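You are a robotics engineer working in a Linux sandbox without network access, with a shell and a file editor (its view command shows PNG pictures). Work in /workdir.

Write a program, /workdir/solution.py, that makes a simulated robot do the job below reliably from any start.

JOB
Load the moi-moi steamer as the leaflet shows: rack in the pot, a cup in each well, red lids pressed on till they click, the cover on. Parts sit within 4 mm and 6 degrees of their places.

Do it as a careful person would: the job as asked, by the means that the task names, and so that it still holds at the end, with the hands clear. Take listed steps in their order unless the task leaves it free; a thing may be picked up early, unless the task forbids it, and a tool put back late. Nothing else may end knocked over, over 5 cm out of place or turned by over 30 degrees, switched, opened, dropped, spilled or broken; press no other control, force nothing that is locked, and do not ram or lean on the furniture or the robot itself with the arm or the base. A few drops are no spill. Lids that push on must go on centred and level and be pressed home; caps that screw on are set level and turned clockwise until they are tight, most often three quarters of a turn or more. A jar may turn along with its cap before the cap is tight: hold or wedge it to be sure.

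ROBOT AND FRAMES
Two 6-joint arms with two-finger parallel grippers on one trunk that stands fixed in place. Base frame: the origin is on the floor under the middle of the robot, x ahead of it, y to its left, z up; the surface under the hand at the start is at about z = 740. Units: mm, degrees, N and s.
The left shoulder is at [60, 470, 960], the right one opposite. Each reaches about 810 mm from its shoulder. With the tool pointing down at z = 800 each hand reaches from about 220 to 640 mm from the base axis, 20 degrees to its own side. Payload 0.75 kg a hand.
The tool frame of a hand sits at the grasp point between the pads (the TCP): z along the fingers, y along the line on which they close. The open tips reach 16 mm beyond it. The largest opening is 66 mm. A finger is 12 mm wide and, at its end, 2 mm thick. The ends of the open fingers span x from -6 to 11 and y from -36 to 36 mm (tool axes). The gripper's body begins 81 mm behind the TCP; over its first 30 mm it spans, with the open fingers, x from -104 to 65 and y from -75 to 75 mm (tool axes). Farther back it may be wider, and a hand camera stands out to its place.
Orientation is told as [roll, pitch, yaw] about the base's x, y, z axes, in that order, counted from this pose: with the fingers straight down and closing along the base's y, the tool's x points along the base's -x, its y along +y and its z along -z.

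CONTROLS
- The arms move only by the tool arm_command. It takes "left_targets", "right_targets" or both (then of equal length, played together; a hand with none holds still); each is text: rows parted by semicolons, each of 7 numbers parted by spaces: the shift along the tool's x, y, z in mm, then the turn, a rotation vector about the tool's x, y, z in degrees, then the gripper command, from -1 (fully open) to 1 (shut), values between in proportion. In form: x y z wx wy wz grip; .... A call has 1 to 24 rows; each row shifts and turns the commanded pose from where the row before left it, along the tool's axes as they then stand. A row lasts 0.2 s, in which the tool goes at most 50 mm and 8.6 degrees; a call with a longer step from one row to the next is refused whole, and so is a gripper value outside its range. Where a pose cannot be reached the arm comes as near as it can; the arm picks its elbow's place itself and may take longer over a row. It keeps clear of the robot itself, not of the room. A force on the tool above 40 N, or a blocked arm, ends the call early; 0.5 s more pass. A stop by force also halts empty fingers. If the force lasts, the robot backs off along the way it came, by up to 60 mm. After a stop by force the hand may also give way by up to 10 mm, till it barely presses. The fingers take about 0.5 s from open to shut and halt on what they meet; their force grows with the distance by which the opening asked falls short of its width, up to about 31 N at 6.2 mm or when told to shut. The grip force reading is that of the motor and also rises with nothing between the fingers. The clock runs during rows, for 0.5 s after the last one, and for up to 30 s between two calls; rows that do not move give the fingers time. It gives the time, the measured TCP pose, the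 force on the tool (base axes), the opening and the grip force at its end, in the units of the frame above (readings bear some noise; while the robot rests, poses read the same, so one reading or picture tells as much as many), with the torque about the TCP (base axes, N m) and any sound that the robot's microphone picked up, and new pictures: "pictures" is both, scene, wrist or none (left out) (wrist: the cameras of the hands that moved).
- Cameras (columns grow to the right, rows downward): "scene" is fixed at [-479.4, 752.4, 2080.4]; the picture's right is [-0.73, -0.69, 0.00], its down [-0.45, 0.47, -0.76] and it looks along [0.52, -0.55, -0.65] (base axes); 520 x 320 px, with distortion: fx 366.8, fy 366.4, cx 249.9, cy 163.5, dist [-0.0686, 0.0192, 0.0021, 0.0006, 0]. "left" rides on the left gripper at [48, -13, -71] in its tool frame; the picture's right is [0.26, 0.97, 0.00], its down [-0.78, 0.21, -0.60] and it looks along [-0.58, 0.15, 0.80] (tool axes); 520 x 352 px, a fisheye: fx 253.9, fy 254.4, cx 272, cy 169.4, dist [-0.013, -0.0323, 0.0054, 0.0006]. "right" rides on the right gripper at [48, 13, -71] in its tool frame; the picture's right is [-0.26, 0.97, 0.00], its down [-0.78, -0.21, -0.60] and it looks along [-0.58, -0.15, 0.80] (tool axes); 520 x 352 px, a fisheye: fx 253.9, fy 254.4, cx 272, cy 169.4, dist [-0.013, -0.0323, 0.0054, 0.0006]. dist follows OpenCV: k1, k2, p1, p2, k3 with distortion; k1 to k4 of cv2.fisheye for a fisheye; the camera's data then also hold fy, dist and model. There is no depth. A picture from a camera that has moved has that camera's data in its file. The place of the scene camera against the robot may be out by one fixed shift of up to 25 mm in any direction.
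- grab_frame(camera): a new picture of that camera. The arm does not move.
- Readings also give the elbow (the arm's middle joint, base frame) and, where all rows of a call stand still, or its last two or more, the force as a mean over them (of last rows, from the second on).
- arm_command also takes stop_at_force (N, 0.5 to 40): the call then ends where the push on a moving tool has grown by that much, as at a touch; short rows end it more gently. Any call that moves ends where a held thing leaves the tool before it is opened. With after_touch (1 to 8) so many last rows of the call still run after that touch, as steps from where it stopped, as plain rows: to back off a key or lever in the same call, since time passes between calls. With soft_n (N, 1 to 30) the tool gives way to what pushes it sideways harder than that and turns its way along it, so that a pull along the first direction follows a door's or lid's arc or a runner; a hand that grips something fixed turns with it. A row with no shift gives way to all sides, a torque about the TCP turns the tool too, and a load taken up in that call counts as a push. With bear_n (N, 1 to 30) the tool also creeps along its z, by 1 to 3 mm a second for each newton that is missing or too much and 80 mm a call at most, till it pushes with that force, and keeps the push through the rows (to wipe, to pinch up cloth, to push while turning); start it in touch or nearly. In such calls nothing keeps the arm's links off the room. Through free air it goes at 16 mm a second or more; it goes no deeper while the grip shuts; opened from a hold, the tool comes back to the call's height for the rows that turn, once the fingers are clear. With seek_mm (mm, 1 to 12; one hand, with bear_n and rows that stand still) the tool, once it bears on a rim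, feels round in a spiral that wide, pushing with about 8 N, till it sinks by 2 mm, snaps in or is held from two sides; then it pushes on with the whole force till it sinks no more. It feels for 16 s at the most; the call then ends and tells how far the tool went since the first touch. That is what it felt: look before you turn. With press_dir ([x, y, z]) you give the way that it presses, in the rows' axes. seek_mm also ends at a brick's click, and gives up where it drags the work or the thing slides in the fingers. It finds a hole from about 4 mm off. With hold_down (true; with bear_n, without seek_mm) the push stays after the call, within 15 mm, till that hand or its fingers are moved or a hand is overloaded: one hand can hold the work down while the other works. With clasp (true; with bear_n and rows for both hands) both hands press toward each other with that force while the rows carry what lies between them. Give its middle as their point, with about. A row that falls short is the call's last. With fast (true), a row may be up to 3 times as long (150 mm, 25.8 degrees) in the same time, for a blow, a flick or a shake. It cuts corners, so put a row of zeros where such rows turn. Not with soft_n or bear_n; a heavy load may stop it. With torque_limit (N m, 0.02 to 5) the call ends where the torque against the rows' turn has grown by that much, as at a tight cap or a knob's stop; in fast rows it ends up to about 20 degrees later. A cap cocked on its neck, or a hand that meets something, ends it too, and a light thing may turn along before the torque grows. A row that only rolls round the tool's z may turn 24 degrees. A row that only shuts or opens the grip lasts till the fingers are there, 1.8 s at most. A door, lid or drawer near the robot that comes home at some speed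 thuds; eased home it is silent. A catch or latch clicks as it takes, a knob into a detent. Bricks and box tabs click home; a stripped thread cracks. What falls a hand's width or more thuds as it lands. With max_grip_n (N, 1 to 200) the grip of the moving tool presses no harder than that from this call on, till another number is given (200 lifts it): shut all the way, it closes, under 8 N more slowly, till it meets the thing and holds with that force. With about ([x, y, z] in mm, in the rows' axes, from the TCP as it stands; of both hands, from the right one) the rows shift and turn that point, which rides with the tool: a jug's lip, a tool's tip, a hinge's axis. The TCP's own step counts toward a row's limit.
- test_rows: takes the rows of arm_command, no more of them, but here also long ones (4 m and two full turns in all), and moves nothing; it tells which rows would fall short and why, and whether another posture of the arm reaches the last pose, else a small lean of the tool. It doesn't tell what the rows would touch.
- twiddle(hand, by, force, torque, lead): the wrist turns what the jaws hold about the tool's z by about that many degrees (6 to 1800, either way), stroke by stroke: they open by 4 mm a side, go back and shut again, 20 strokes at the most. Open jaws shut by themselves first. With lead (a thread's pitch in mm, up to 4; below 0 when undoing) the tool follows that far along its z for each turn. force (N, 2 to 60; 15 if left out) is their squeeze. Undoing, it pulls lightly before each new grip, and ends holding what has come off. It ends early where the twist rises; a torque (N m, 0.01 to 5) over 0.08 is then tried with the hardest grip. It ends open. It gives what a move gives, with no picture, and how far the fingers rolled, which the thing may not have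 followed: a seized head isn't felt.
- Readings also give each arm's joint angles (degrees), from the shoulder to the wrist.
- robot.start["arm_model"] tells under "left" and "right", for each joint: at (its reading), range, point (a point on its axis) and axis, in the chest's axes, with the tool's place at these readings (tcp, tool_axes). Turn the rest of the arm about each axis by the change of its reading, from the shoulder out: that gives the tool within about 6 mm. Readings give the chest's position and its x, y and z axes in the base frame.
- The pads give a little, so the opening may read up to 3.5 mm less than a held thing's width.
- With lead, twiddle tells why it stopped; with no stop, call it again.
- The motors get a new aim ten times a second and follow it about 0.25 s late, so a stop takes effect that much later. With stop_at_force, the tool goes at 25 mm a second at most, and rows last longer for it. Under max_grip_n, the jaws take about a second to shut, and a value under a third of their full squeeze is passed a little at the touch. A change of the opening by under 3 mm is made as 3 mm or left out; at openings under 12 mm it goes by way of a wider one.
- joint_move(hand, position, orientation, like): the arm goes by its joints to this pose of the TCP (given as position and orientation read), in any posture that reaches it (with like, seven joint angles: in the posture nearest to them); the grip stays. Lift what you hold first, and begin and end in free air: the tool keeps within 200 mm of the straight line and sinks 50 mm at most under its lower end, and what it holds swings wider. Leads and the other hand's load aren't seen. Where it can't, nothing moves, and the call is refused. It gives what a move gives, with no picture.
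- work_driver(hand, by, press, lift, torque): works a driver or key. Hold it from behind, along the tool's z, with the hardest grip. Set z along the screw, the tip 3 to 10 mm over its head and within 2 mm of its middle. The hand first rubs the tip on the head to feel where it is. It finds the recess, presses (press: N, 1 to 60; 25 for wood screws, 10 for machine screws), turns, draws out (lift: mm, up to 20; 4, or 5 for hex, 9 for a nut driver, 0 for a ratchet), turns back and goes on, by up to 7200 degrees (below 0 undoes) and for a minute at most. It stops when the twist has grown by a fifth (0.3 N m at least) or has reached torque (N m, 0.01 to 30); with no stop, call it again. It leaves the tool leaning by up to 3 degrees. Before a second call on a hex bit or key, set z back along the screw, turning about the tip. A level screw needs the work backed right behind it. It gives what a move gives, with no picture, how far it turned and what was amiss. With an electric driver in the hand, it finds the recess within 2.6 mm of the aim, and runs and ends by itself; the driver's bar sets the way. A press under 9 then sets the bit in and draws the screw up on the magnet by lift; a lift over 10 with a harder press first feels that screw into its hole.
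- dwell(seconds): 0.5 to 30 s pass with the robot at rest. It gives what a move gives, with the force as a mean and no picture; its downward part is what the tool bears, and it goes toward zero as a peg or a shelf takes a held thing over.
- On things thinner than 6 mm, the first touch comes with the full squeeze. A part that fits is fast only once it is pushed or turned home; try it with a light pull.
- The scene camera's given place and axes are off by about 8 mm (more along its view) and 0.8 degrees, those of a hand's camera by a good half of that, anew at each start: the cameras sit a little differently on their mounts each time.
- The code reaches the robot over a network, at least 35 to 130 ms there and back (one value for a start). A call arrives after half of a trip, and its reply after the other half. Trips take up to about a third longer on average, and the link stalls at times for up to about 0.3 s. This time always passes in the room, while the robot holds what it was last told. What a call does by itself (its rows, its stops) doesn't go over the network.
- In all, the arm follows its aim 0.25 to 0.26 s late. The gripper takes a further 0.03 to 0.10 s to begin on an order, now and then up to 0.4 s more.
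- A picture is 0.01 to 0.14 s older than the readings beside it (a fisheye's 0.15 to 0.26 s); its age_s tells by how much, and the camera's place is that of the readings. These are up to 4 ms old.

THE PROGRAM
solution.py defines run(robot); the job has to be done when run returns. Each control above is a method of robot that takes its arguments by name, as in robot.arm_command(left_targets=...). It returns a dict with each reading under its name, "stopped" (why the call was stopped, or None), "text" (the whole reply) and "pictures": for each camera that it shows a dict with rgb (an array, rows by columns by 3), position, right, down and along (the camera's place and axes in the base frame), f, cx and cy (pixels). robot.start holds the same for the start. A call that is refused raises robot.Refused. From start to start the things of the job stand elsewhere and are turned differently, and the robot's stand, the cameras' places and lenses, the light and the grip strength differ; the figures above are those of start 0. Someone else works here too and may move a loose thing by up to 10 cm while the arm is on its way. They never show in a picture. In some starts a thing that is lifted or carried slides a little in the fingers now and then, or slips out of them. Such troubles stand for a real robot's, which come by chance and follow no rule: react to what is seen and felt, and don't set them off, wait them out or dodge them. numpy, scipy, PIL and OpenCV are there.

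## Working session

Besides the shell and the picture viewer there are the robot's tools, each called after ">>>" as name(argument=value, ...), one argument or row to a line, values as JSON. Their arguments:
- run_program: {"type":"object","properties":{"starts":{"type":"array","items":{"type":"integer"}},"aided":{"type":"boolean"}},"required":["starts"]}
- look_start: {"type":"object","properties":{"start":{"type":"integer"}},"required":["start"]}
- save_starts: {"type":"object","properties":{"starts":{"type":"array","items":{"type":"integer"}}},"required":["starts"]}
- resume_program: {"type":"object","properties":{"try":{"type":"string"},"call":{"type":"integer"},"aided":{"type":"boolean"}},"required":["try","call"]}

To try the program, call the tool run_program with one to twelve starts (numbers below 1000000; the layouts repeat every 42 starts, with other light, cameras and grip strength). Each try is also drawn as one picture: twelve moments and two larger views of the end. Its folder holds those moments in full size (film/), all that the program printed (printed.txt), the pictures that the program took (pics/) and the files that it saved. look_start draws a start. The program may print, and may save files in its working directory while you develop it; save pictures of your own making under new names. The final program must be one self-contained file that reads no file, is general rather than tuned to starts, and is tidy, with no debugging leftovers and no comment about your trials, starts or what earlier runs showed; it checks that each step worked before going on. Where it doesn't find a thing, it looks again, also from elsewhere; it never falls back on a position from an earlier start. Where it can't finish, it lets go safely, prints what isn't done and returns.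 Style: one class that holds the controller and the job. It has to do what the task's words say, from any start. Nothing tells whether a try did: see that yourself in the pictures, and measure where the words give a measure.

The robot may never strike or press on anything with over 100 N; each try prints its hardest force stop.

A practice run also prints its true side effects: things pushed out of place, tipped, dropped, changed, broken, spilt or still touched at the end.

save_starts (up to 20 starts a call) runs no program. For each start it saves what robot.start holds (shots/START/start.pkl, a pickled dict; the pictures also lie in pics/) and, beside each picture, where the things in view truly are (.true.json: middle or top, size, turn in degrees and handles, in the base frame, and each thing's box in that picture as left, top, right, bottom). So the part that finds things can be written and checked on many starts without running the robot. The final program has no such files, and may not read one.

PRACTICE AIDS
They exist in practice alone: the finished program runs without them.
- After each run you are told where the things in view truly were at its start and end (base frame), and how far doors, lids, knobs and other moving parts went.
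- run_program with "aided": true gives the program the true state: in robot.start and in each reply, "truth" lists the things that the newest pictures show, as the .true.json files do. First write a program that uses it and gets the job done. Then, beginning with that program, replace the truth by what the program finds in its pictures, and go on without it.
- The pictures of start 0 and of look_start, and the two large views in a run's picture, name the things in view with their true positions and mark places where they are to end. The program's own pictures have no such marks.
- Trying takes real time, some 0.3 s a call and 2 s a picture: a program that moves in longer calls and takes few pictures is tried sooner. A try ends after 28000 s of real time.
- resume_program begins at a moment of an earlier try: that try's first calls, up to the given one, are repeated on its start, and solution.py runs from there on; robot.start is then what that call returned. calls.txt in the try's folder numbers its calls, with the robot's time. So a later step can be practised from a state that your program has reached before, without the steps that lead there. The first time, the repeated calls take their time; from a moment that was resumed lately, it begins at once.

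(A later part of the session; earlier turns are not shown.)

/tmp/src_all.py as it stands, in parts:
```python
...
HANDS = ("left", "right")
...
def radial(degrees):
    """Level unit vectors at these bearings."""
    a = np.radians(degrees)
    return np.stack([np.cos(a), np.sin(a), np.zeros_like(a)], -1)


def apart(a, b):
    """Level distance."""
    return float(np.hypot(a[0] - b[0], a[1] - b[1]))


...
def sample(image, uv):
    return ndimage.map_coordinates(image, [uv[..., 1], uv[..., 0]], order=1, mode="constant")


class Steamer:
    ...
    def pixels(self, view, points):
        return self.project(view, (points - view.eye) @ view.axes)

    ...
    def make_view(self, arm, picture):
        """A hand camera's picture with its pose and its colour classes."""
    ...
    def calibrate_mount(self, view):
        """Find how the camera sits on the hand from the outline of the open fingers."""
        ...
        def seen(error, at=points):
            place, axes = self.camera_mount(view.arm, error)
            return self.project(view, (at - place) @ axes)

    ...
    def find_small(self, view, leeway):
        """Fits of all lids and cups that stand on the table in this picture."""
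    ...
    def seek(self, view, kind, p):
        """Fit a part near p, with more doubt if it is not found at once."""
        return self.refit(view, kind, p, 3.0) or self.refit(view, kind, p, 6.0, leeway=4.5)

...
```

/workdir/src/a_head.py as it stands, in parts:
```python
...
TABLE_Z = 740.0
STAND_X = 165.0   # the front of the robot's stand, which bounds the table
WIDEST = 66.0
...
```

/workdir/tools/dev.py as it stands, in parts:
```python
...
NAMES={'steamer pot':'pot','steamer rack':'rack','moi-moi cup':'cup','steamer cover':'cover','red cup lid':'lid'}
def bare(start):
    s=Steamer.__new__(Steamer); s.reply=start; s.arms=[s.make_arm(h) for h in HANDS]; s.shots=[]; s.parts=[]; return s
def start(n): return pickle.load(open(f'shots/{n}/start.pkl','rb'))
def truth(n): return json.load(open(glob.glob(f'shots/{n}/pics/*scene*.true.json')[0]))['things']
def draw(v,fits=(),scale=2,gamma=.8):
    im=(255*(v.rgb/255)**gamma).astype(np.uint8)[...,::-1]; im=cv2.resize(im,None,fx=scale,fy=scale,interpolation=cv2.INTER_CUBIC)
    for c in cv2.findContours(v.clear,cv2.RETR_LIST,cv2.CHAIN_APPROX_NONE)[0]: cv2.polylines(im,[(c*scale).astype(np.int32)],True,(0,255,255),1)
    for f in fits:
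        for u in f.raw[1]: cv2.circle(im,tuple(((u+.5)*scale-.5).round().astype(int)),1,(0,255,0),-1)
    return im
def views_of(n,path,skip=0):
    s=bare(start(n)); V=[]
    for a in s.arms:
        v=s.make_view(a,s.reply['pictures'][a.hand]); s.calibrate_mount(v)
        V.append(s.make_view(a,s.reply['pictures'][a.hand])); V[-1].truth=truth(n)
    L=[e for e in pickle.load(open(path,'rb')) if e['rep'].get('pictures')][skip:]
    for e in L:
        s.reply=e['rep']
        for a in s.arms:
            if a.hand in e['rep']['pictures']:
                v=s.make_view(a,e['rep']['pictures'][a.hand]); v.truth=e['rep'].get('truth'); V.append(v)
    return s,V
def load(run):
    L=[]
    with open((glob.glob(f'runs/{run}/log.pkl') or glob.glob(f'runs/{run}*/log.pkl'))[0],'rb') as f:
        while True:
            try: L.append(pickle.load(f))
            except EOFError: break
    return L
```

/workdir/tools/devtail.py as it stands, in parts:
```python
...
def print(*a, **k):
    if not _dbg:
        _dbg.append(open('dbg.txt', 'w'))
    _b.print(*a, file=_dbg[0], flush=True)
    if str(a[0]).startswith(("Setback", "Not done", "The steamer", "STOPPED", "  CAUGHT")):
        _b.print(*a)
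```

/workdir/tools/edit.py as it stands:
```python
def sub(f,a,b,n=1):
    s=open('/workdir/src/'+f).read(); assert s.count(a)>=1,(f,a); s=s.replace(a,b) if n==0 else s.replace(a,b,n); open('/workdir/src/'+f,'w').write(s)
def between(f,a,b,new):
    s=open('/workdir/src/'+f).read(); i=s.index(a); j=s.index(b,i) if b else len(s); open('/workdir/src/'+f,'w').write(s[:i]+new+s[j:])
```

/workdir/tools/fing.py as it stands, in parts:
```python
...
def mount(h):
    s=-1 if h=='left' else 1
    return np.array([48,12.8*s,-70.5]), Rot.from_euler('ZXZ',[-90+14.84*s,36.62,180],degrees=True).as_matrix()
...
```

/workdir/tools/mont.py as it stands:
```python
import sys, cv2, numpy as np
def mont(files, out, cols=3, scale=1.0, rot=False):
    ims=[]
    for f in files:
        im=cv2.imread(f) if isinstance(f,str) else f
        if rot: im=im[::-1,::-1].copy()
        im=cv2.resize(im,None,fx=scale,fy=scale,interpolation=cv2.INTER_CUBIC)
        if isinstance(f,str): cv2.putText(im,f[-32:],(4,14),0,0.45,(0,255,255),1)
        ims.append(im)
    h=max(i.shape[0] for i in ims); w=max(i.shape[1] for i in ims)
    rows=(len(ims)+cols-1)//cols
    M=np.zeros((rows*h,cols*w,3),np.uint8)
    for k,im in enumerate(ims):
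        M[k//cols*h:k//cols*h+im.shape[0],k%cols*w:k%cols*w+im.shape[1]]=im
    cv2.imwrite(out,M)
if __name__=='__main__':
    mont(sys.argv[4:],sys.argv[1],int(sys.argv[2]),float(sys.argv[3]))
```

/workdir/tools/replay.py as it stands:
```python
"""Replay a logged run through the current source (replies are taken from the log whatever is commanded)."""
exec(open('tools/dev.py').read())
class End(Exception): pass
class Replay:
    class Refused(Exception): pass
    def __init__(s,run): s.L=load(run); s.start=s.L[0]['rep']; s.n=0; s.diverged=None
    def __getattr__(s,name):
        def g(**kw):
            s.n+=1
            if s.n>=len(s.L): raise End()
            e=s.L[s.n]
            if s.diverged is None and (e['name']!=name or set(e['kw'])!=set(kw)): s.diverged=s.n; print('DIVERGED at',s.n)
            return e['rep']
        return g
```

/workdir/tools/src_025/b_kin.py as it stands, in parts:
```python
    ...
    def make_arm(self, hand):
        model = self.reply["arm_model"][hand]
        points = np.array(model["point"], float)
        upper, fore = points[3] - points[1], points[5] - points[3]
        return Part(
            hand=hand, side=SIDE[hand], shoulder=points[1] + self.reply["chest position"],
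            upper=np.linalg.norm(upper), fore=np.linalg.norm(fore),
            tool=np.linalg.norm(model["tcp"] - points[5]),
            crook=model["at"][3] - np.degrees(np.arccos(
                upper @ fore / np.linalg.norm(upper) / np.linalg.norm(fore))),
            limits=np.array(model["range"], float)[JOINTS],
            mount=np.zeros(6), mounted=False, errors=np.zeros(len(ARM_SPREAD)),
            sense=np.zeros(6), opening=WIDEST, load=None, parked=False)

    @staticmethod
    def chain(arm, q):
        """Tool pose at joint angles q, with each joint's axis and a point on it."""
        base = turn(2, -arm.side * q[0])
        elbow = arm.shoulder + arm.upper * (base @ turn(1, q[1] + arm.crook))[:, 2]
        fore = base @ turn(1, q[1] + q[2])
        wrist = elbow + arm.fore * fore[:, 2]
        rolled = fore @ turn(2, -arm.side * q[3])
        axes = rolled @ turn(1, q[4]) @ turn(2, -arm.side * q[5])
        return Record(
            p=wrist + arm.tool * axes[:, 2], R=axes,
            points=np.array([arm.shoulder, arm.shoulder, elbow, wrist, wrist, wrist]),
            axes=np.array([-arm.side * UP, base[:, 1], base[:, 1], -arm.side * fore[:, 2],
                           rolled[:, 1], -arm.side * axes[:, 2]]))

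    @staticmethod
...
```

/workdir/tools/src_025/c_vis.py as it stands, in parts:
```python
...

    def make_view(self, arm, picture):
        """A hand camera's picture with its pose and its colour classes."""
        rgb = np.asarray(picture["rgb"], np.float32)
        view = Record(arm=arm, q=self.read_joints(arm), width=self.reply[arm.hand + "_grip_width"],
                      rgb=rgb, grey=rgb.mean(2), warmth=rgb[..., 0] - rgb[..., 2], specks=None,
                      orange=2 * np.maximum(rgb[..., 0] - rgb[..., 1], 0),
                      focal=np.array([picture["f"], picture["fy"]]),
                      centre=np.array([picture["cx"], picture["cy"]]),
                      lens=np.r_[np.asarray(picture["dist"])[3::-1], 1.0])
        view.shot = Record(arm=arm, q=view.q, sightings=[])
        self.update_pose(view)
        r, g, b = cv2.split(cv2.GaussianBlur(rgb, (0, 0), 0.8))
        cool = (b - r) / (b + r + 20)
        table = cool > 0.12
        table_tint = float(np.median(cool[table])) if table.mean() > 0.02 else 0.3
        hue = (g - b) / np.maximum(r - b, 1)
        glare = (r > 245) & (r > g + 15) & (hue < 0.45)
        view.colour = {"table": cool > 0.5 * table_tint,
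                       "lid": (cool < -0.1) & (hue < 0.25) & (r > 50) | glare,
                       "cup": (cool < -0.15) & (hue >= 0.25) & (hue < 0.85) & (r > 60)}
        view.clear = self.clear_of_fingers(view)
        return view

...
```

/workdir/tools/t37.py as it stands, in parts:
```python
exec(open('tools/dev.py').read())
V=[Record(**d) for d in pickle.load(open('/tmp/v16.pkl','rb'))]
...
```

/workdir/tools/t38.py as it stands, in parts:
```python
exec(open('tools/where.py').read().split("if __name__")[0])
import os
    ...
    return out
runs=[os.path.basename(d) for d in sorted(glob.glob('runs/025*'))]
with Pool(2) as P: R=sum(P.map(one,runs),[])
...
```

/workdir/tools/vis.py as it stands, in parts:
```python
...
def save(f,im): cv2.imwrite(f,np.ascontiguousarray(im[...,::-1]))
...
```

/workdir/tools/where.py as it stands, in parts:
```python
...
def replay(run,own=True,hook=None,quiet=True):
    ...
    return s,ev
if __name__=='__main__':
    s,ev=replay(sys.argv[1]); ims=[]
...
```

View /workdir/view/a.png

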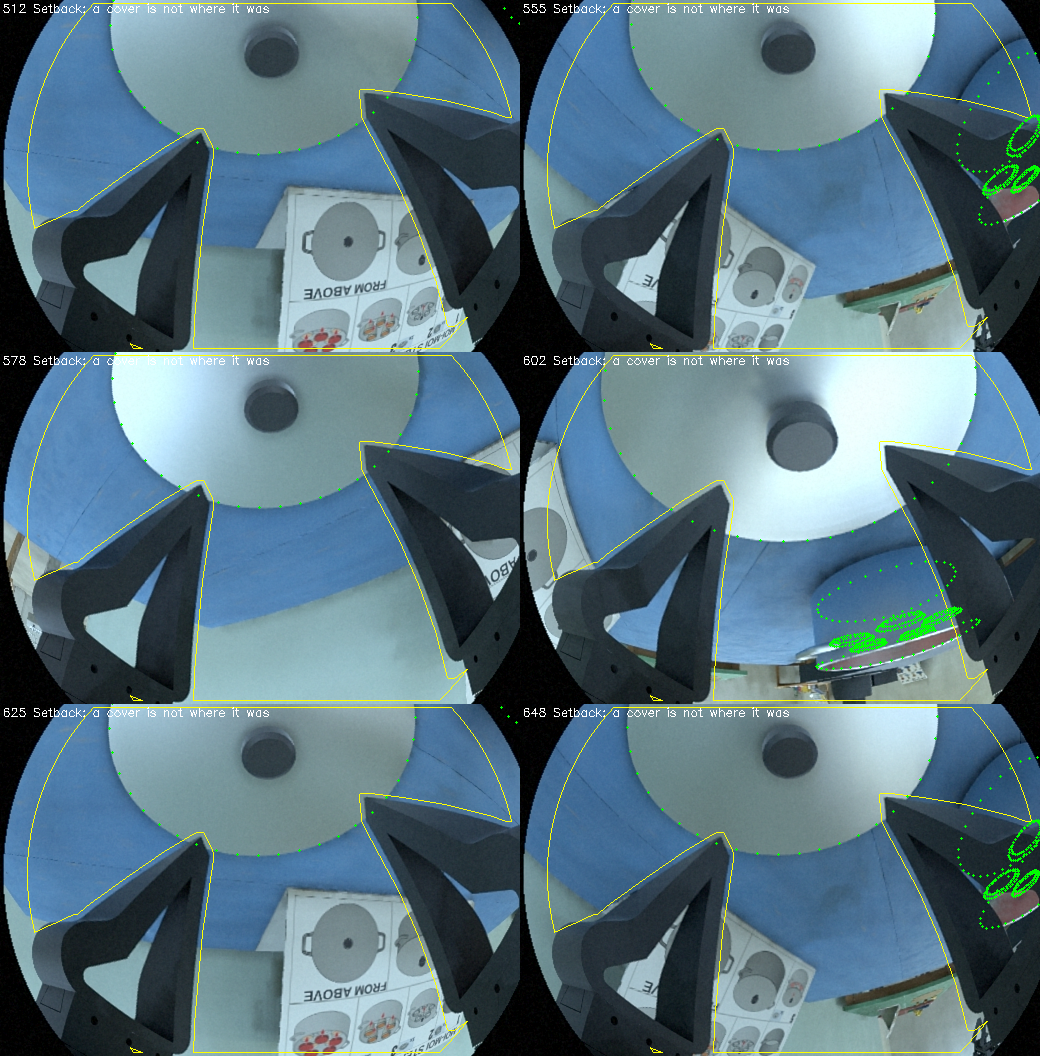

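```bash
cd /workdir && cat > tools/t39.py <<'EOF'
exec(open('tools/where.py').read().split("if __name__")[0])
import os
from multiprocessing import Pool
def one(run):
    out=[]
    def hook(g,s,r):
        S=g['Steamer']; oa=S.aim_at; of=S.fresh_view; last={}
        def fv(self,arm):
            last['v']=of(self,arm); return last['v']
        S.fresh_view=fv
        def aa(self,arm,part):
            try: return oa(self,arm,part)
            finally:
                if part.kind in('cover','pot'):
                    v=last['v']; out.append(dict(run=run,kind=part.kind,p=part.p.copy(),n=r.n,rep={k:x for k,x in self.reply.items() if k!='truth'},hand=arm.hand,mount=arm.mount.copy(),errors=arm.errors.copy()))
        S.aim_at=aa
    try: replay(run,hook=hook)
    except Exception as e: print(run,repr(e))
    return out[:6]
runs=[os.path.basename(d) for d in sorted(glob.glob('runs/025*')+glob.glob('runs/027*'))]
with Pool(2) as P: R=sum(P.map(one,runs,1),[])
pickle.dump(R,open('/tmp/large.pkl','wb')); print(len(R))
EOF
time python3 tools/t39.py; cat > tools/t40.py <<'EOF'
exec(open('tools/dev.py').read())
R=pickle.load(open('/tmp/large.pkl','rb')); seen=set()
def view_of(d):
    s=bare(start(int(d['run'].split('start')[1]))); s.reply=d['rep']; a=s.arms[HANDS.index(d['hand'])]; a.mount=d['mount']; a.errors=d['errors']
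    return s,s.make_view(a,d['rep']['pictures'][a.hand])
if __name__=='__main__':
  for d in R:
    if d['kind']!='cover' or d['run'] in seen: continue
    seen.add(d['run']); s,v=view_of(d)
    r,g,b=cv2.split(cv2.GaussianBlur(v.rgb,(0,0),.8)); cool=(b-r)/(b+r+20)
    ui,uo=(s.pixels(v,d['p']+rr*radial(np.arange(0,360,3.))) for rr in (112,119)); ok=(sample(v.clear,ui)>0)&(sample(v.clear,uo)>0)
    fit=s.seek(v,'cover',d['p'])
    fing=(v.clear==0)&(v.grey>15); fing[:200]=False; fing[:,:90]=False; fing[:,450:]=False
    print(d['run'],d['hand'],'tint %.2f'%np.median(cool[cool>.12]),'in',np.percentile(sample(cool,ui)[ok],[10,50,90]),'out',np.percentile(sample(cool,uo)[ok],[10,50,90]),'vis %.2f'%ok.mean(),fit and round(fit.share,2))
EOF
python3 tools/t40.py
```

```text
DIVERGED at 431
027_start22 KeyError('right')
DIVERGED at 532
DIVERGED at 107
027_start28 KeyError('left')
DIVERGED at 437
027_start29 KeyError('right')
DIVERGED at 304
027_start23 KeyError('left')
DIVERGED at 233
027_start25 KeyError('left')
DIVERGED at 417
027_start27 KeyError('right')
DIVERGED at 201
027_start30 KeyError('left')
64
025_start11 right tint 0.23 in [-0.06 -0.03 -0.01] out [0.22 0.24 0.25] vis 0.56 0.54
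025_start12 right tint 0.27 in [-0.01  0.02  0.03] out [0.25 0.27 0.3 ] vis 0.57 0.57
025_start13 right tint 0.23 in [-0.05 -0.03 -0.02] out [0.22 0.24 0.25] vis 0.61 0.61
025_start15 right tint 0.25 in [-0.09 -0.05 -0.01] out [0.19 0.22 0.25] vis 0.53 0.53
025_start17 right tint 0.24 in [-0.05 -0.03 -0.01] out [0.21 0.24 0.26] vis 0.57 0.56
025_start18 right tint 0.29 in [0.02 0.07 0.08] out [0.27 0.3  0.32] vis 0.56 0.57
025_start19 right tint 0.26 in [-0.01  0.02  0.05] out [0.25 0.28 0.29] vis 0.55 0.57
025_start2 right tint 0.23 in [-0.07 -0.01  0.02] out [0.2  0.24 0.25] vis 0.53 0.53
025_start20 right tint 0.25 in [-0.07 -0.03  0.01] out [0.19 0.25 0.27] vis 0.53 0.53
025_start21 right tint 0.22 in [-0.07 -0.06 -0.05] out [0.2  0.21 0.24] vis 0.59 0.58
025_start4 right tint 0.28 in [-0.02  0.01  0.04] out [0.25 0.27 0.29] vis 0.53 0.53
027_start16 right tint 0.30 in [-0.    0.03  0.04] out [0.28 0.3  0.32] vis 0.57 0.57
027_start24 right tint 0.20 in [-0.11 -0.08 -0.06] out [0.16 0.19 0.21] vis 0.54 0.56
027_start31 right tint 0.26 in [-0.04 -0.02  0.  ] out [0.21 0.26 0.28] vis 0.53 0.56
027_start32 right tint 0.25 in [-0.01  0.08  0.14] out [0.22 0.26 0.28] vis 0.54 0.56
027_start34 right tint 0.18 in [0.11 0.14 0.17] out [0.38 0.41 0.43] vis 0.53 None
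real	4m14.376s
user	7m36.641s
sys	0m3.801s
```

```bash
cd /workdir && cat > tools/t41.py <<'EOF'
exec(open('tools/dev.py').read())
rows=[]
for n in range(40):
    s=bare(start(n))
    for a in s.arms:
        v=s.make_view(a,s.reply['pictures'][a.hand])
        im=cv2.GaussianBlur(v.rgb,(0,0),.8)[v.clear>0]; r,g,b=im.T; cool=(b-r)/(b+r+20)
        t=cool>np.percentile(cool,90)-.1
        m=np.median(im[t],0); rows.append([n,t.mean(),np.median(cool[t]),*m,m[0]/m[1],m[2]/m[1],np.median(cool[cool>.12])])
rows=np.array(rows); print('n share cool r g b r/g b/g oldtint'); print(np.percentile(rows,[0,5,25,50,75,95,100],axis=0))
print(rows[np.argsort(rows[:,2])][[0,1,2,3,-4,-3,-2,-1]])
EOF
python3 tools/t41.py
```

```text
n share cool r g b r/g b/g oldtint
[[  0.     0.46   0.12  65.3   84.93 101.95   0.57   1.11   0.14]
 [  1.95   0.51   0.17  77.82 107.56 137.24   0.7    1.16   0.17]
 [  9.75   0.55   0.21  89.1  122.82 153.25   0.73   1.21   0.21]
 [ 19.5    0.57   0.22 103.85 137.8  169.68   0.75   1.23   0.22]
 [ 29.25   0.6    0.26 116.15 153.46 187.05   0.76   1.28   0.26]
 [ 37.05   0.66   0.28 131.42 173.03 209.74   0.8    1.33   0.28]
 [ 39.     0.68   0.4  163.26 204.94 250.15   0.86   1.43   0.39]]
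[[  5.     0.58   0.12 121.96 142.36 157.35   0.86   1.11   0.14]
 [ 38.     0.56   0.16 110.6  138.54 158.49   0.8    1.14   0.17]
 [ 38.     0.53   0.16  88.47 112.57 130.14   0.79   1.16   0.17]
 [  8.     0.54   0.17 121.   152.52 177.64   0.79   1.16   0.17]
 [ 16.     0.68   0.29  96.96 142.63 184.57   0.68   1.29   0.29]
 [  9.     0.6    0.29  95.01 136.78 182.03   0.69   1.33   0.29]
 [ 35.     0.57   0.3   88.62 128.53 171.23   0.69   1.33   0.3 ]
 [ 34.     0.56   0.4   78.66 137.21 195.8    0.57   1.43   0.39]]
```

```bash
cd /workdir && python3 - <<'EOF'
exec(open('tools/edit.py').read())
sub('a_head.py','''STAND_X =''','''TABLE_COLOUR = np.array([0.74, 1.0, 1.24])   # red, green and blue of its top, without a colour cast
STAND_X =''')
sub('b_kin.py','''            mount=np.zeros(6), mounted=False,''','''            gains=self.white_balance(self.reply["pictures"][hand]),
            mount=np.zeros(6), mounted=False,''')
sub('c_vis.py','''    def make_view(self, arm, picture):
        """A hand camera's picture with its pose and its colour classes."""
        rgb = np.asarray(picture["rgb"], np.float32)
''','''    @staticmethod
    def white_balance(picture):
        """Gains that undo a camera's colour cast, from a picture that the blue table largely fills."""
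        pixels = cv2.GaussianBlur(np.asarray(picture["rgb"], np.float32), (0, 0), 1.5).reshape(-1, 3)
        cool = (pixels[:, 2] - pixels[:, 0]) / (pixels[:, 2] + pixels[:, 0] + 60)
        table = np.median(pixels[cool > np.percentile(cool, 90) - 0.05], axis=0)
        return TABLE_COLOUR * table[1] / table

    def make_view(self, arm, picture):
        """A hand camera's picture with its pose and its colour classes."""
        rgb = np.array(picture["rgb"], np.float32)
        for channel, gain in enumerate(arm.gains):
            knee = 215 / max(gain, 1.0)   # above it the gain fades, so that clipped white stays white
            rgb[..., channel] = np.interp(rgb[..., channel], [0, knee, 255], [0, knee * gain, 255])
''')
EOF
python3 tools/t41.py; python3 tools/t40.py; python3 - <<'EOF'
exec(open('tools/dev.py').read())
G=np.array([a.gains for n in range(40) for a in bare(start(n)).arms]); print(np.percentile(G,[0,5,50,95,100],axis=0))
EOF
```

```text
n share cool r g b r/g b/g oldtint
[[  0.     0.46   0.21  62.79  84.94 105.33   0.74   1.19   0.21]
 [  1.95   0.51   0.22  79.47 107.56 133.53   0.74   1.23   0.22]
 [  9.75   0.55   0.23  91.03 122.82 151.79   0.74   1.24   0.23]
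 [ 19.5    0.57   0.23 102.12 137.8  170.71   0.74   1.24   0.23]
 [ 29.25   0.6    0.23 114.48 153.47 190.     0.74   1.24   0.23]
 [ 37.05   0.66   0.24 128.98 173.01 212.63   0.75   1.24   0.24]
 [ 39.     0.68   0.25 152.75 202.68 249.99   0.76   1.29   0.25]]
[[  8.     0.58   0.21 152.75 202.68 240.78   0.75   1.19   0.21]
 [  7.     0.59   0.21 115.3  152.64 188.59   0.76   1.24   0.21]
 [ 38.     0.53   0.22  84.02 112.58 138.85   0.75   1.23   0.22]
 [ 20.     0.6    0.22  98.79 131.05 161.5    0.75   1.23   0.22]
 [ 34.     0.56   0.24 101.3  137.23 170.35   0.74   1.24   0.24]
 [ 36.     0.66   0.24 105.61 143.04 177.63   0.74   1.24   0.24]
 [ 25.     0.53   0.24 123.03 166.24 206.08   0.74   1.24   0.24]
 [ 18.     0.51   0.25 121.   163.88 204.28   0.74   1.25   0.25]]
025_start11 right tint 0.25 in [-0.05 -0.01  0.01] out [0.23 0.25 0.27] vis 0.56 0.54
025_start12 right tint 0.24 in [-0.05 -0.02 -0.01] out [0.22 0.24 0.26] vis 0.57 0.57
025_start13 right tint 0.24 in [-0.04 -0.01 -0.  ] out [0.23 0.25 0.27] vis 0.61 0.61
025_start15 right tint 0.26 in [-0.08 -0.04  0.01] out [0.2  0.23 0.26] vis 0.53 0.53
025_start17 right tint 0.24 in [-0.04 -0.02 -0.  ] out [0.22 0.25 0.27] vis 0.57 0.56
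025_start18 right tint 0.25 in [-0.02  0.02  0.04] out [0.23 0.26 0.28] vis 0.56 0.57
025_start19 right tint 0.25 in [-0.03  0.    0.03] out [0.23 0.26 0.27] vis 0.55 0.57
025_start2 right tint 0.25 in [-0.05  0.01  0.03] out [0.21 0.25 0.26] vis 0.53 0.53
025_start20 right tint 0.25 in [-0.07 -0.03  0.01] out [0.19 0.25 0.28] vis 0.53 0.53
025_start21 right tint 0.23 in [-0.06 -0.05 -0.04] out [0.21 0.22 0.25] vis 0.59 0.58
025_start4 right tint 0.25 in [-0.05 -0.03  0.01] out [0.22 0.24 0.26] vis 0.53 0.53
027_start16 right tint 0.25 in [-0.06 -0.03 -0.02] out [0.23 0.25 0.27] vis 0.57 0.57
027_start24 right tint 0.25 in [-0.04 -0.01  0.  ] out [0.22 0.25 0.26] vis 0.54 0.54
027_start31 right tint 0.24 in [-0.05 -0.03 -0.01] out [0.19 0.25 0.27] vis 0.53 0.56
027_start32 right tint 0.25 in [-0.01  0.08  0.14] out [0.22 0.26 0.28] vis 0.54 0.56
027_start34 right tint 0.25 in [-0.07 -0.03 -0.01] out [0.22 0.25 0.28] vis 0.53 0.53
[[0.87 1.   0.87]
 [0.93 1.   0.93]
 [0.99 1.   1.  ]
 [1.06 1.   1.06]
 [1.29 1.   1.12]]
```

```bash
cd /workdir && python3 - <<'EOF'
exec(open('tools/edit.py').read())
sub('c_vis.py','''        table = cool > 0.12
        table_tint = float(np.median(cool[table])) if table.mean() > 0.02 else 0.3
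''','')
sub('c_vis.py','cool > 0.5 * table_tint','cool > 0.125')
EOF
python3 -c "
print([n for n in range(1008,1092) if n%42<40])"
```

```text
[1008, 1009, 1010, 1011, 1012, 1013, 1014, 1015, 1016, 1017, 1018, 1019, 1020, 1021, 1022, 1023, 1024, 1025, 1026, 1027, 1028, 1029, 1030, 1031, 1032, 1033, 1034, 1035, 1036, 1037, 1038, 1039, 1040, 1041, 1042, 1043, 1044, 1045, 1046, 1047, 1050, 1051, 1052, 1053, 1054, 1055, 1056, 1057, 1058, 1059, 1060, 1061, 1062, 1063, 1064, 1065, 1066, 1067, 1068, 1069, 1070, 1071, 1072, 1073, 1074, 1075, 1076, 1077, 1078, 1079, 1080, 1081, 1082, 1083, 1084, 1085, 1086, 1087, 1088, 1089]
```

>>> save_starts(
  starts=[1008,1009,1010,1011,1012,1013,1014,1015,1016,1017,1018,1019,1020,1021,1022,1023,1024,1025,1026,1027],
)

```text
shots/1008: start.pkl, pics/000_scene.true.json, pics/000_right.true.json, pics/000_left.true.json
shots/1009: start.pkl, pics/000_scene.true.json, pics/000_right.true.json, pics/000_left.true.json
shots/1010: start.pkl, pics/000_scene.true.json, pics/000_right.true.json, pics/000_left.true.json
shots/1011: start.pkl, pics/000_scene.true.json, pics/000_right.true.json, pics/000_left.true.json
shots/1012: start.pkl, pics/000_scene.true.json, pics/000_right.true.json, pics/000_left.true.json
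shots/1013: start.pkl, pics/000_scene.true.json, pics/000_right.true.json, pics/000_left.true.json
shots/1014: start.pkl, pics/000_scene.true.json, pics/000_right.true.json, pics/000_left.true.json
shots/1015: start.pkl, pics/000_scene.true.json, pics/000_right.true.json, pics/000_left.true.json
shots/1016: start.pkl, pics/000_scene.true.json, pics/000_right.true.json, pics/000_left.true.json
shots/1017: start.pkl, pics/000_scene.true.json, pics/000_right.true.json, pics/000_left.true.json
shots/1018: start.pkl, pics/000_scene.true.json, pics/000_right.true.json, pics/000_left.true.json
shots/1019: start.pkl, pics/000_scene.true.json, pics/000_right.true.json, pics/000_left.true.json
shots/1020: start.pkl, pics/000_scene.true.json, pics/000_right.true.json, pics/000_left.true.json
shots/1021: start.pkl, pics/000_scene.true.json, pics/000_right.true.json, pics/000_left.true.json
shots/1022: start.pkl, pics/000_scene.true.json, pics/000_right.true.json, pics/000_left.true.json
shots/1023: start.pkl, pics/000_scene.true.json, pics/000_right.true.json, pics/000_left.true.json
shots/1024: start.pkl, pics/000_scene.true.json, pics/000_right.true.json, pics/000_left.true.json
shots/1025: start.pkl, pics/000_scene.true.json, pics/000_right.true.json, pics/000_left.true.json
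shots/1026: start.pkl, pics/000_scene.true.json, pics/000_right.true.json, pics/000_left.true.json
shots/1027: start.pkl, pics/000_scene.true.json, pics/000_right.true.json, pics/000_left.true.json
```

>>> save_starts(
  starts=[1028,1029,1030,1031,1032,1033,1034,1035,1036,1037,1038,1039,1040,1041,1042,1043,1044,1045,1046,1047],
)

```text
shots/1028: start.pkl, pics/000_scene.true.json, pics/000_right.true.json, pics/000_left.true.json
shots/1029: start.pkl, pics/000_scene.true.json, pics/000_right.true.json, pics/000_left.true.json
shots/1030: start.pkl, pics/000_scene.true.json, pics/000_right.true.json, pics/000_left.true.json
shots/1031: start.pkl, pics/000_scene.true.json, pics/000_right.true.json, pics/000_left.true.json
shots/1032: start.pkl, pics/000_scene.true.json, pics/000_right.true.json, pics/000_left.true.json
shots/1033: start.pkl, pics/000_scene.true.json, pics/000_right.true.json, pics/000_left.true.json
shots/1034: start.pkl, pics/000_scene.true.json, pics/000_right.true.json, pics/000_left.true.json
shots/1035: start.pkl, pics/000_scene.true.json, pics/000_right.true.json, pics/000_left.true.json
shots/1036: start.pkl, pics/000_scene.true.json, pics/000_right.true.json, pics/000_left.true.json
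shots/1037: start.pkl, pics/000_scene.true.json, pics/000_right.true.json, pics/000_left.true.json
shots/1038: start.pkl, pics/000_scene.true.json, pics/000_right.true.json, pics/000_left.true.json
shots/1039: start.pkl, pics/000_scene.true.json, pics/000_right.true.json, pics/000_left.true.json
shots/1040: start.pkl, pics/000_scene.true.json, pics/000_right.true.json, pics/000_left.true.json
shots/1041: start.pkl, pics/000_scene.true.json, pics/000_right.true.json, pics/000_left.true.json
shots/1042: start.pkl, pics/000_scene.true.json, pics/000_right.true.json, pics/000_left.true.json
shots/1043: start.pkl, pics/000_scene.true.json, pics/000_right.true.json, pics/000_left.true.json
shots/1044: start.pkl, pics/000_scene.true.json, pics/000_right.true.json, pics/000_left.true.json
shots/1045: start.pkl, pics/000_scene.true.json, pics/000_right.true.json, pics/000_left.true.json
shots/1046: start.pkl, pics/000_scene.true.json, pics/000_right.true.json, pics/000_left.true.json
shots/1047: start.pkl, pics/000_scene.true.json, pics/000_right.true.json, pics/000_left.true.json
```

>>> save_starts(
  starts=[1050,1051,1052,1053,1054,1055,1056,1057,1058,1059,1060,1061,1062,1063,1064,1065,1066,1067,1068,1069],
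)

```text
shots/1050: start.pkl, pics/000_scene.true.json, pics/000_right.true.json, pics/000_left.true.json
shots/1051: start.pkl, pics/000_scene.true.json, pics/000_right.true.json, pics/000_left.true.json
shots/1052: start.pkl, pics/000_scene.true.json, pics/000_right.true.json, pics/000_left.true.json
shots/1053: start.pkl, pics/000_scene.true.json, pics/000_right.true.json, pics/000_left.true.json
shots/1054: start.pkl, pics/000_scene.true.json, pics/000_right.true.json, pics/000_left.true.json
shots/1055: start.pkl, pics/000_scene.true.json, pics/000_right.true.json, pics/000_left.true.json
shots/1056: start.pkl, pics/000_scene.true.json, pics/000_right.true.json, pics/000_left.true.json
shots/1057: start.pkl, pics/000_scene.true.json, pics/000_right.true.json, pics/000_left.true.json
shots/1058: start.pkl, pics/000_scene.true.json, pics/000_right.true.json, pics/000_left.true.json
shots/1059: start.pkl, pics/000_scene.true.json, pics/000_right.true.json, pics/000_left.true.json
shots/1060: start.pkl, pics/000_scene.true.json, pics/000_right.true.json, pics/000_left.true.json
shots/1061: start.pkl, pics/000_scene.true.json, pics/000_right.true.json, pics/000_left.true.json
shots/1062: start.pkl, pics/000_scene.true.json, pics/000_right.true.json, pics/000_left.true.json
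shots/1063: start.pkl, pics/000_scene.true.json, pics/000_right.true.json, pics/000_left.true.json
shots/1064: start.pkl, pics/000_scene.true.json, pics/000_right.true.json, pics/000_left.true.json
shots/1065: start.pkl, pics/000_scene.true.json, pics/000_right.true.json, pics/000_left.true.json
shots/1066: start.pkl, pics/000_scene.true.json, pics/000_right.true.json, pics/000_left.true.json
shots/1067: start.pkl, pics/000_scene.true.json, pics/000_right.true.json, pics/000_left.true.json
shots/1068: start.pkl, pics/000_scene.true.json, pics/000_right.true.json, pics/000_left.true.json
shots/1069: start.pkl, pics/000_scene.true.json, pics/000_right.true.json, pics/000_left.true.json
```

>>> save_starts(
  starts=[1070,1071,1072,1073,1074,1075,1076,1077,1078,1079,1080,1081,1082,1083,1084,1085,1086,1087,1088,1089],
)

```text
shots/1070: start.pkl, pics/000_scene.true.json, pics/000_right.true.json, pics/000_left.true.json
shots/1071: start.pkl, pics/000_scene.true.json, pics/000_right.true.json, pics/000_left.true.json
shots/1072: start.pkl, pics/000_scene.true.json, pics/000_right.true.json, pics/000_left.true.json
shots/1073: start.pkl, pics/000_scene.true.json, pics/000_right.true.json, pics/000_left.true.json
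shots/1074: start.pkl, pics/000_scene.true.json, pics/000_right.true.json, pics/000_left.true.json
shots/1075: start.pkl, pics/000_scene.true.json, pics/000_right.true.json, pics/000_left.true.json
shots/1076: start.pkl, pics/000_scene.true.json, pics/000_right.true.json, pics/000_left.true.json
shots/1077: start.pkl, pics/000_scene.true.json, pics/000_right.true.json, pics/000_left.true.json
shots/1078: start.pkl, pics/000_scene.true.json, pics/000_right.true.json, pics/000_left.true.json
shots/1079: start.pkl, pics/000_scene.true.json, pics/000_right.true.json, pics/000_left.true.json
shots/1080: start.pkl, pics/000_scene.true.json, pics/000_right.true.json, pics/000_left.true.json
shots/1081: start.pkl, pics/000_scene.true.json, pics/000_right.true.json, pics/000_left.true.json
shots/1082: start.pkl, pics/000_scene.true.json, pics/000_right.true.json, pics/000_left.true.json
shots/1083: start.pkl, pics/000_scene.true.json, pics/000_right.true.json, pics/000_left.true.json
shots/1084: start.pkl, pics/000_scene.true.json, pics/000_right.true.json, pics/000_left.true.json
shots/1085: start.pkl, pics/000_scene.true.json, pics/000_right.true.json, pics/000_left.true.json
shots/1086: start.pkl, pics/000_scene.true.json, pics/000_right.true.json, pics/000_left.true.json
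shots/1087: start.pkl, pics/000_scene.true.json, pics/000_right.true.json, pics/000_left.true.json
shots/1088: start.pkl, pics/000_scene.true.json, pics/000_right.true.json, pics/000_left.true.json
shots/1089: start.pkl, pics/000_scene.true.json, pics/000_right.true.json, pics/000_left.true.json
```

```bash
cd /workdir && cat > tools/t42.py <<'EOF'
exec(open('tools/dev.py').read())
import os
from multiprocessing import Pool
def one(n):
    s=bare(start(n)); rows=[]
    for i,a in enumerate(s.arms):
        pic=s.reply['pictures'][a.hand]
        v=s.make_view(a,pic); s.calibrate_mount(v); v=s.make_view(a,pic)
        t=cv2.erode((v.colour['table']&(v.clear>0)).astype(np.uint8),np.ones((7,7)))>0
        g=v.rgb[...,1]; noise=1.48*np.median(np.abs(g-cv2.GaussianBlur(g,(0,0),2))[t])
        gr=np.hypot(cv2.Sobel(g,-1,1,0),cv2.Sobel(g,-1,0,1))/8; gs=cv2.GaussianBlur(g,(0,0),2); gr2=np.hypot(cv2.Sobel(gs,-1,1,0),cv2.Sobel(gs,-1,0,1))/8
        e=gr2>np.percentile(gr2,99); sharp=np.percentile(gr[e],80)/np.percentile(gr2[e],80)
        fits=s.find_small(v,15.)
        T=[(NAMES[x['name']],np.array(x['centre'])) for x in truth(n) if x['name'] in NAMES]
        false=sum(min([apart(f.p,c) for k,c in T if k==f.kind]+[999])>60 for f in fits)
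        rows.append([n,i,np.median(g[t]),(np.asarray(pic['rgb'])[v.clear>0].max(1)>=250).mean()*100,noise/np.median(g[t])*100,sharp,a.gains[0],a.gains[2],a.mounted,len(fits),false,np.abs(a.mount[:3]).max()])
    return rows
N=sorted(int(d) for d in os.listdir('shots'))
with Pool(2) as P: R=np.array(sum(P.map(one,N),[]),float)
np.save('/tmp/cams.npy',R)
names='n hand bright clip noise sharp gr gb mounted fits false mount'.split()
print(names); print(np.percentile(R,[0,2,10,50,90,98,100],axis=0))
for c in (2,3,4,5,6,7,11):
    o=np.argsort(R[:,c]); print(names[c],'low',[(int(r[0]),int(r[1]),round(float(r[c]),2)) for r in R[o[:4]]],'high',[(int(r[0]),int(r[1]),round(float(r[c]),2)) for r in R[o[::-1][:4]]])
print('unmounted',R[R[:,8]==0][:,:2].tolist(),'false',R[R[:,10]>0][:,:2].tolist())
EOF
time python3 tools/t42.py
```

```text
['n', 'hand', 'bright', 'clip', 'noise', 'sharp', 'gr', 'gb', 'mounted', 'fits', 'false', 'mount']
[[   0.      0.     86.      0.      0.52    1.73    0.87    0.87    1.      1.      0.      0.35]
 [   2.      0.    107.      0.      0.64    1.81    0.91    0.93    1.      2.      0.      1.38]
 [  11.9     0.    117.9     0.      0.76    1.92    0.94    0.95    1.      3.      0.      2.29]
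 [1027.5     0.5   143.      1.93    1.11    2.27    0.99    1.      1.      5.      0.      4.58]
 [1077.1     1.    168.1    10.59    1.7     2.61    1.04    1.05    1.      6.      0.      7.96]
 [1087.      1.    184.88   20.74    1.99    2.77    1.07    1.08    1.      7.      1.      9.92]
 [1089.      1.    208.     54.28    2.27    2.9     1.29    1.12    1.      8.      1.     16.66]]
bright low [(21, 0, 86.0), (1033, 0, 92.0), (29, 0, 98.0), (1056, 1, 105.0)] high [(8, 1, 208.0), (1008, 0, 198.0), (23, 0, 198.0), (23, 1, 193.0)]
clip low [(0, 1, 0.0), (3, 0, 0.0), (7, 1, 0.0), (13, 1, 0.0)] high [(23, 0, 54.28), (8, 1, 43.52), (1008, 0, 24.29), (1040, 1, 24.0)]
noise low [(8, 1, 0.52), (1024, 1, 0.61), (1041, 0, 0.61), (1058, 0, 0.61)] high [(16, 0, 2.27), (1071, 1, 2.1), (11, 0, 2.01), (10, 0, 2.01)]
sharp low [(19, 1, 1.73), (1009, 0, 1.73), (1070, 0, 1.76), (1055, 0, 1.78)] high [(1083, 1, 2.9), (15, 0, 2.86), (1087, 0, 2.84), (1010, 0, 2.84)]
gr low [(5, 0, 0.87), (1016, 0, 0.88), (36, 0, 0.9), (1042, 0, 0.91)] high [(34, 1, 1.29), (1041, 1, 1.1), (16, 1, 1.09), (1021, 1, 1.08)]
gb low [(34, 1, 0.87), (1021, 1, 0.91), (1068, 1, 0.92), (39, 1, 0.93)] high [(5, 0, 1.12), (1016, 0, 1.11), (1042, 0, 1.09), (1008, 0, 1.09)]
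mount low [(1063, 0, 0.35), (1009, 0, 0.96), (1035, 0, 0.97), (1084, 0, 1.25)] high [(1012, 1, 16.66), (1046, 1, 12.23), (1033, 0, 11.43), (1087, 1, 11.06)]
unmounted [] false [[4.0, 1.0], [7.0, 0.0], [22.0, 0.0], [31.0, 1.0], [1012.0, 0.0], [1019.0, 0.0], [1030.0, 0.0], [1034.0, 0.0], [1072.0, 0.0], [1076.0, 0.0], [1081.0, 1.0]]
real	0m24.045s
user	0m43.299s
sys	0m3.105s
```

```bash
cd /workdir && cat > tools/t43.py <<'EOF'
exec(open('tools/dev.py').read())
ims=[]
for n,i in [(1012,1),(4,1),(7,0),(22,0),(31,1),(1012,0),(1019,0),(1030,0),(1034,0),(1072,0),(1076,0),(1081,1)]:
    s=bare(start(n)); a=s.arms[i]; pic=s.reply['pictures'][a.hand]
    s.calibrate_mount(s.make_view(a,pic)); v=s.make_view(a,pic); fits=s.find_small(v,15.)
    T=[(NAMES[x['name']],np.array(x['centre'])) for x in truth(n) if x['name'] in NAMES]
    bad=[(f,min([apart(f.p,c) for k,c in T if k==f.kind]+[999]),min([apart(f.p,c) for k,c in T if k!=f.kind])) for f in fits]
    print(n,i,a.mount[:3],[(f.kind,f.p.round(),round(f.share,2),round(d),round(e)) for f,d,e in bad if d>60],[round(d) for f,d,e in bad])
    ims.append(draw(v,[f for f,d,e in bad if d>60],scale=1))
ims=ims[:4]
cv2.imwrite('view/b.png',np.vstack([np.hstack(ims[i:i+2]) for i in range(0,len(ims),2)]))
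EOF
python3 tools/t43.py
```

```text
1012 1 [-6.74 -1.38 16.66] [] [56, 30, 24, 20]
4 1 [-4.61  0.08  4.26] [('lid', array([ 786., -477.,  754.]), np.float64(1.0), 63, 307)] [63, 36, 30, 27, 28, 33, 24]
7 0 [ 4.66 -2.35 -3.37] [('lid', array([430., 282., 724.]), np.float64(0.57), 324, 46)] [324, 43, 23, 15, 9]
22 0 [-3.33  0.04 -0.58] [('cup', array([593., 440., 777.]), np.float64(1.0), 70, 135)] [70, 46, 41]
31 1 [-1.29  1.25  2.37] [('lid', array([ 658., -339.,  761.]), np.float64(0.93), 77, 221)] [77, 33, 41, 23, 21, 16]
1012 0 [ 0.27 -2.89 -5.2 ] [('cup', array([693., 473., 790.]), np.float64(0.57), 60, 199)] [16, 60, 23, 19, 10]
1019 0 [-5.24 -2.57  5.49] [('cup', array([663., 411., 785.]), np.float64(1.0), 65, 173)] [22, 65, 52, 23, 35, 23]
1030 0 [-2.52 -3.07 -7.83] [('cup', array([572., 432., 787.]), np.float64(0.62), 92, 128)] [44, 43, 92, 50, 43]
1034 0 [-8.1   1.09  2.69] [('cup', array([713., 407., 788.]), np.float64(0.98), 79, 177)] [31, 34, 79, 33, 26]
1072 0 [-1.14  3.72  3.27] [('cup', array([514., 544., 785.]), np.float64(0.55), 78, 250)] [78, 37, 33]
1076 0 [ 6.31 -5.9  -2.11] [('cup', array([710., 406., 790.]), np.float64(0.89), 83, 174)] [37, 28, 30, 83, 53, 46, 30, 25]
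1081 1 [ 1.58  2.67 -1.8 ] [('lid', array([ 644., -337.,  759.]), np.float64(0.62), 64, 214)] [64, 24, 16, 38, 25]
```

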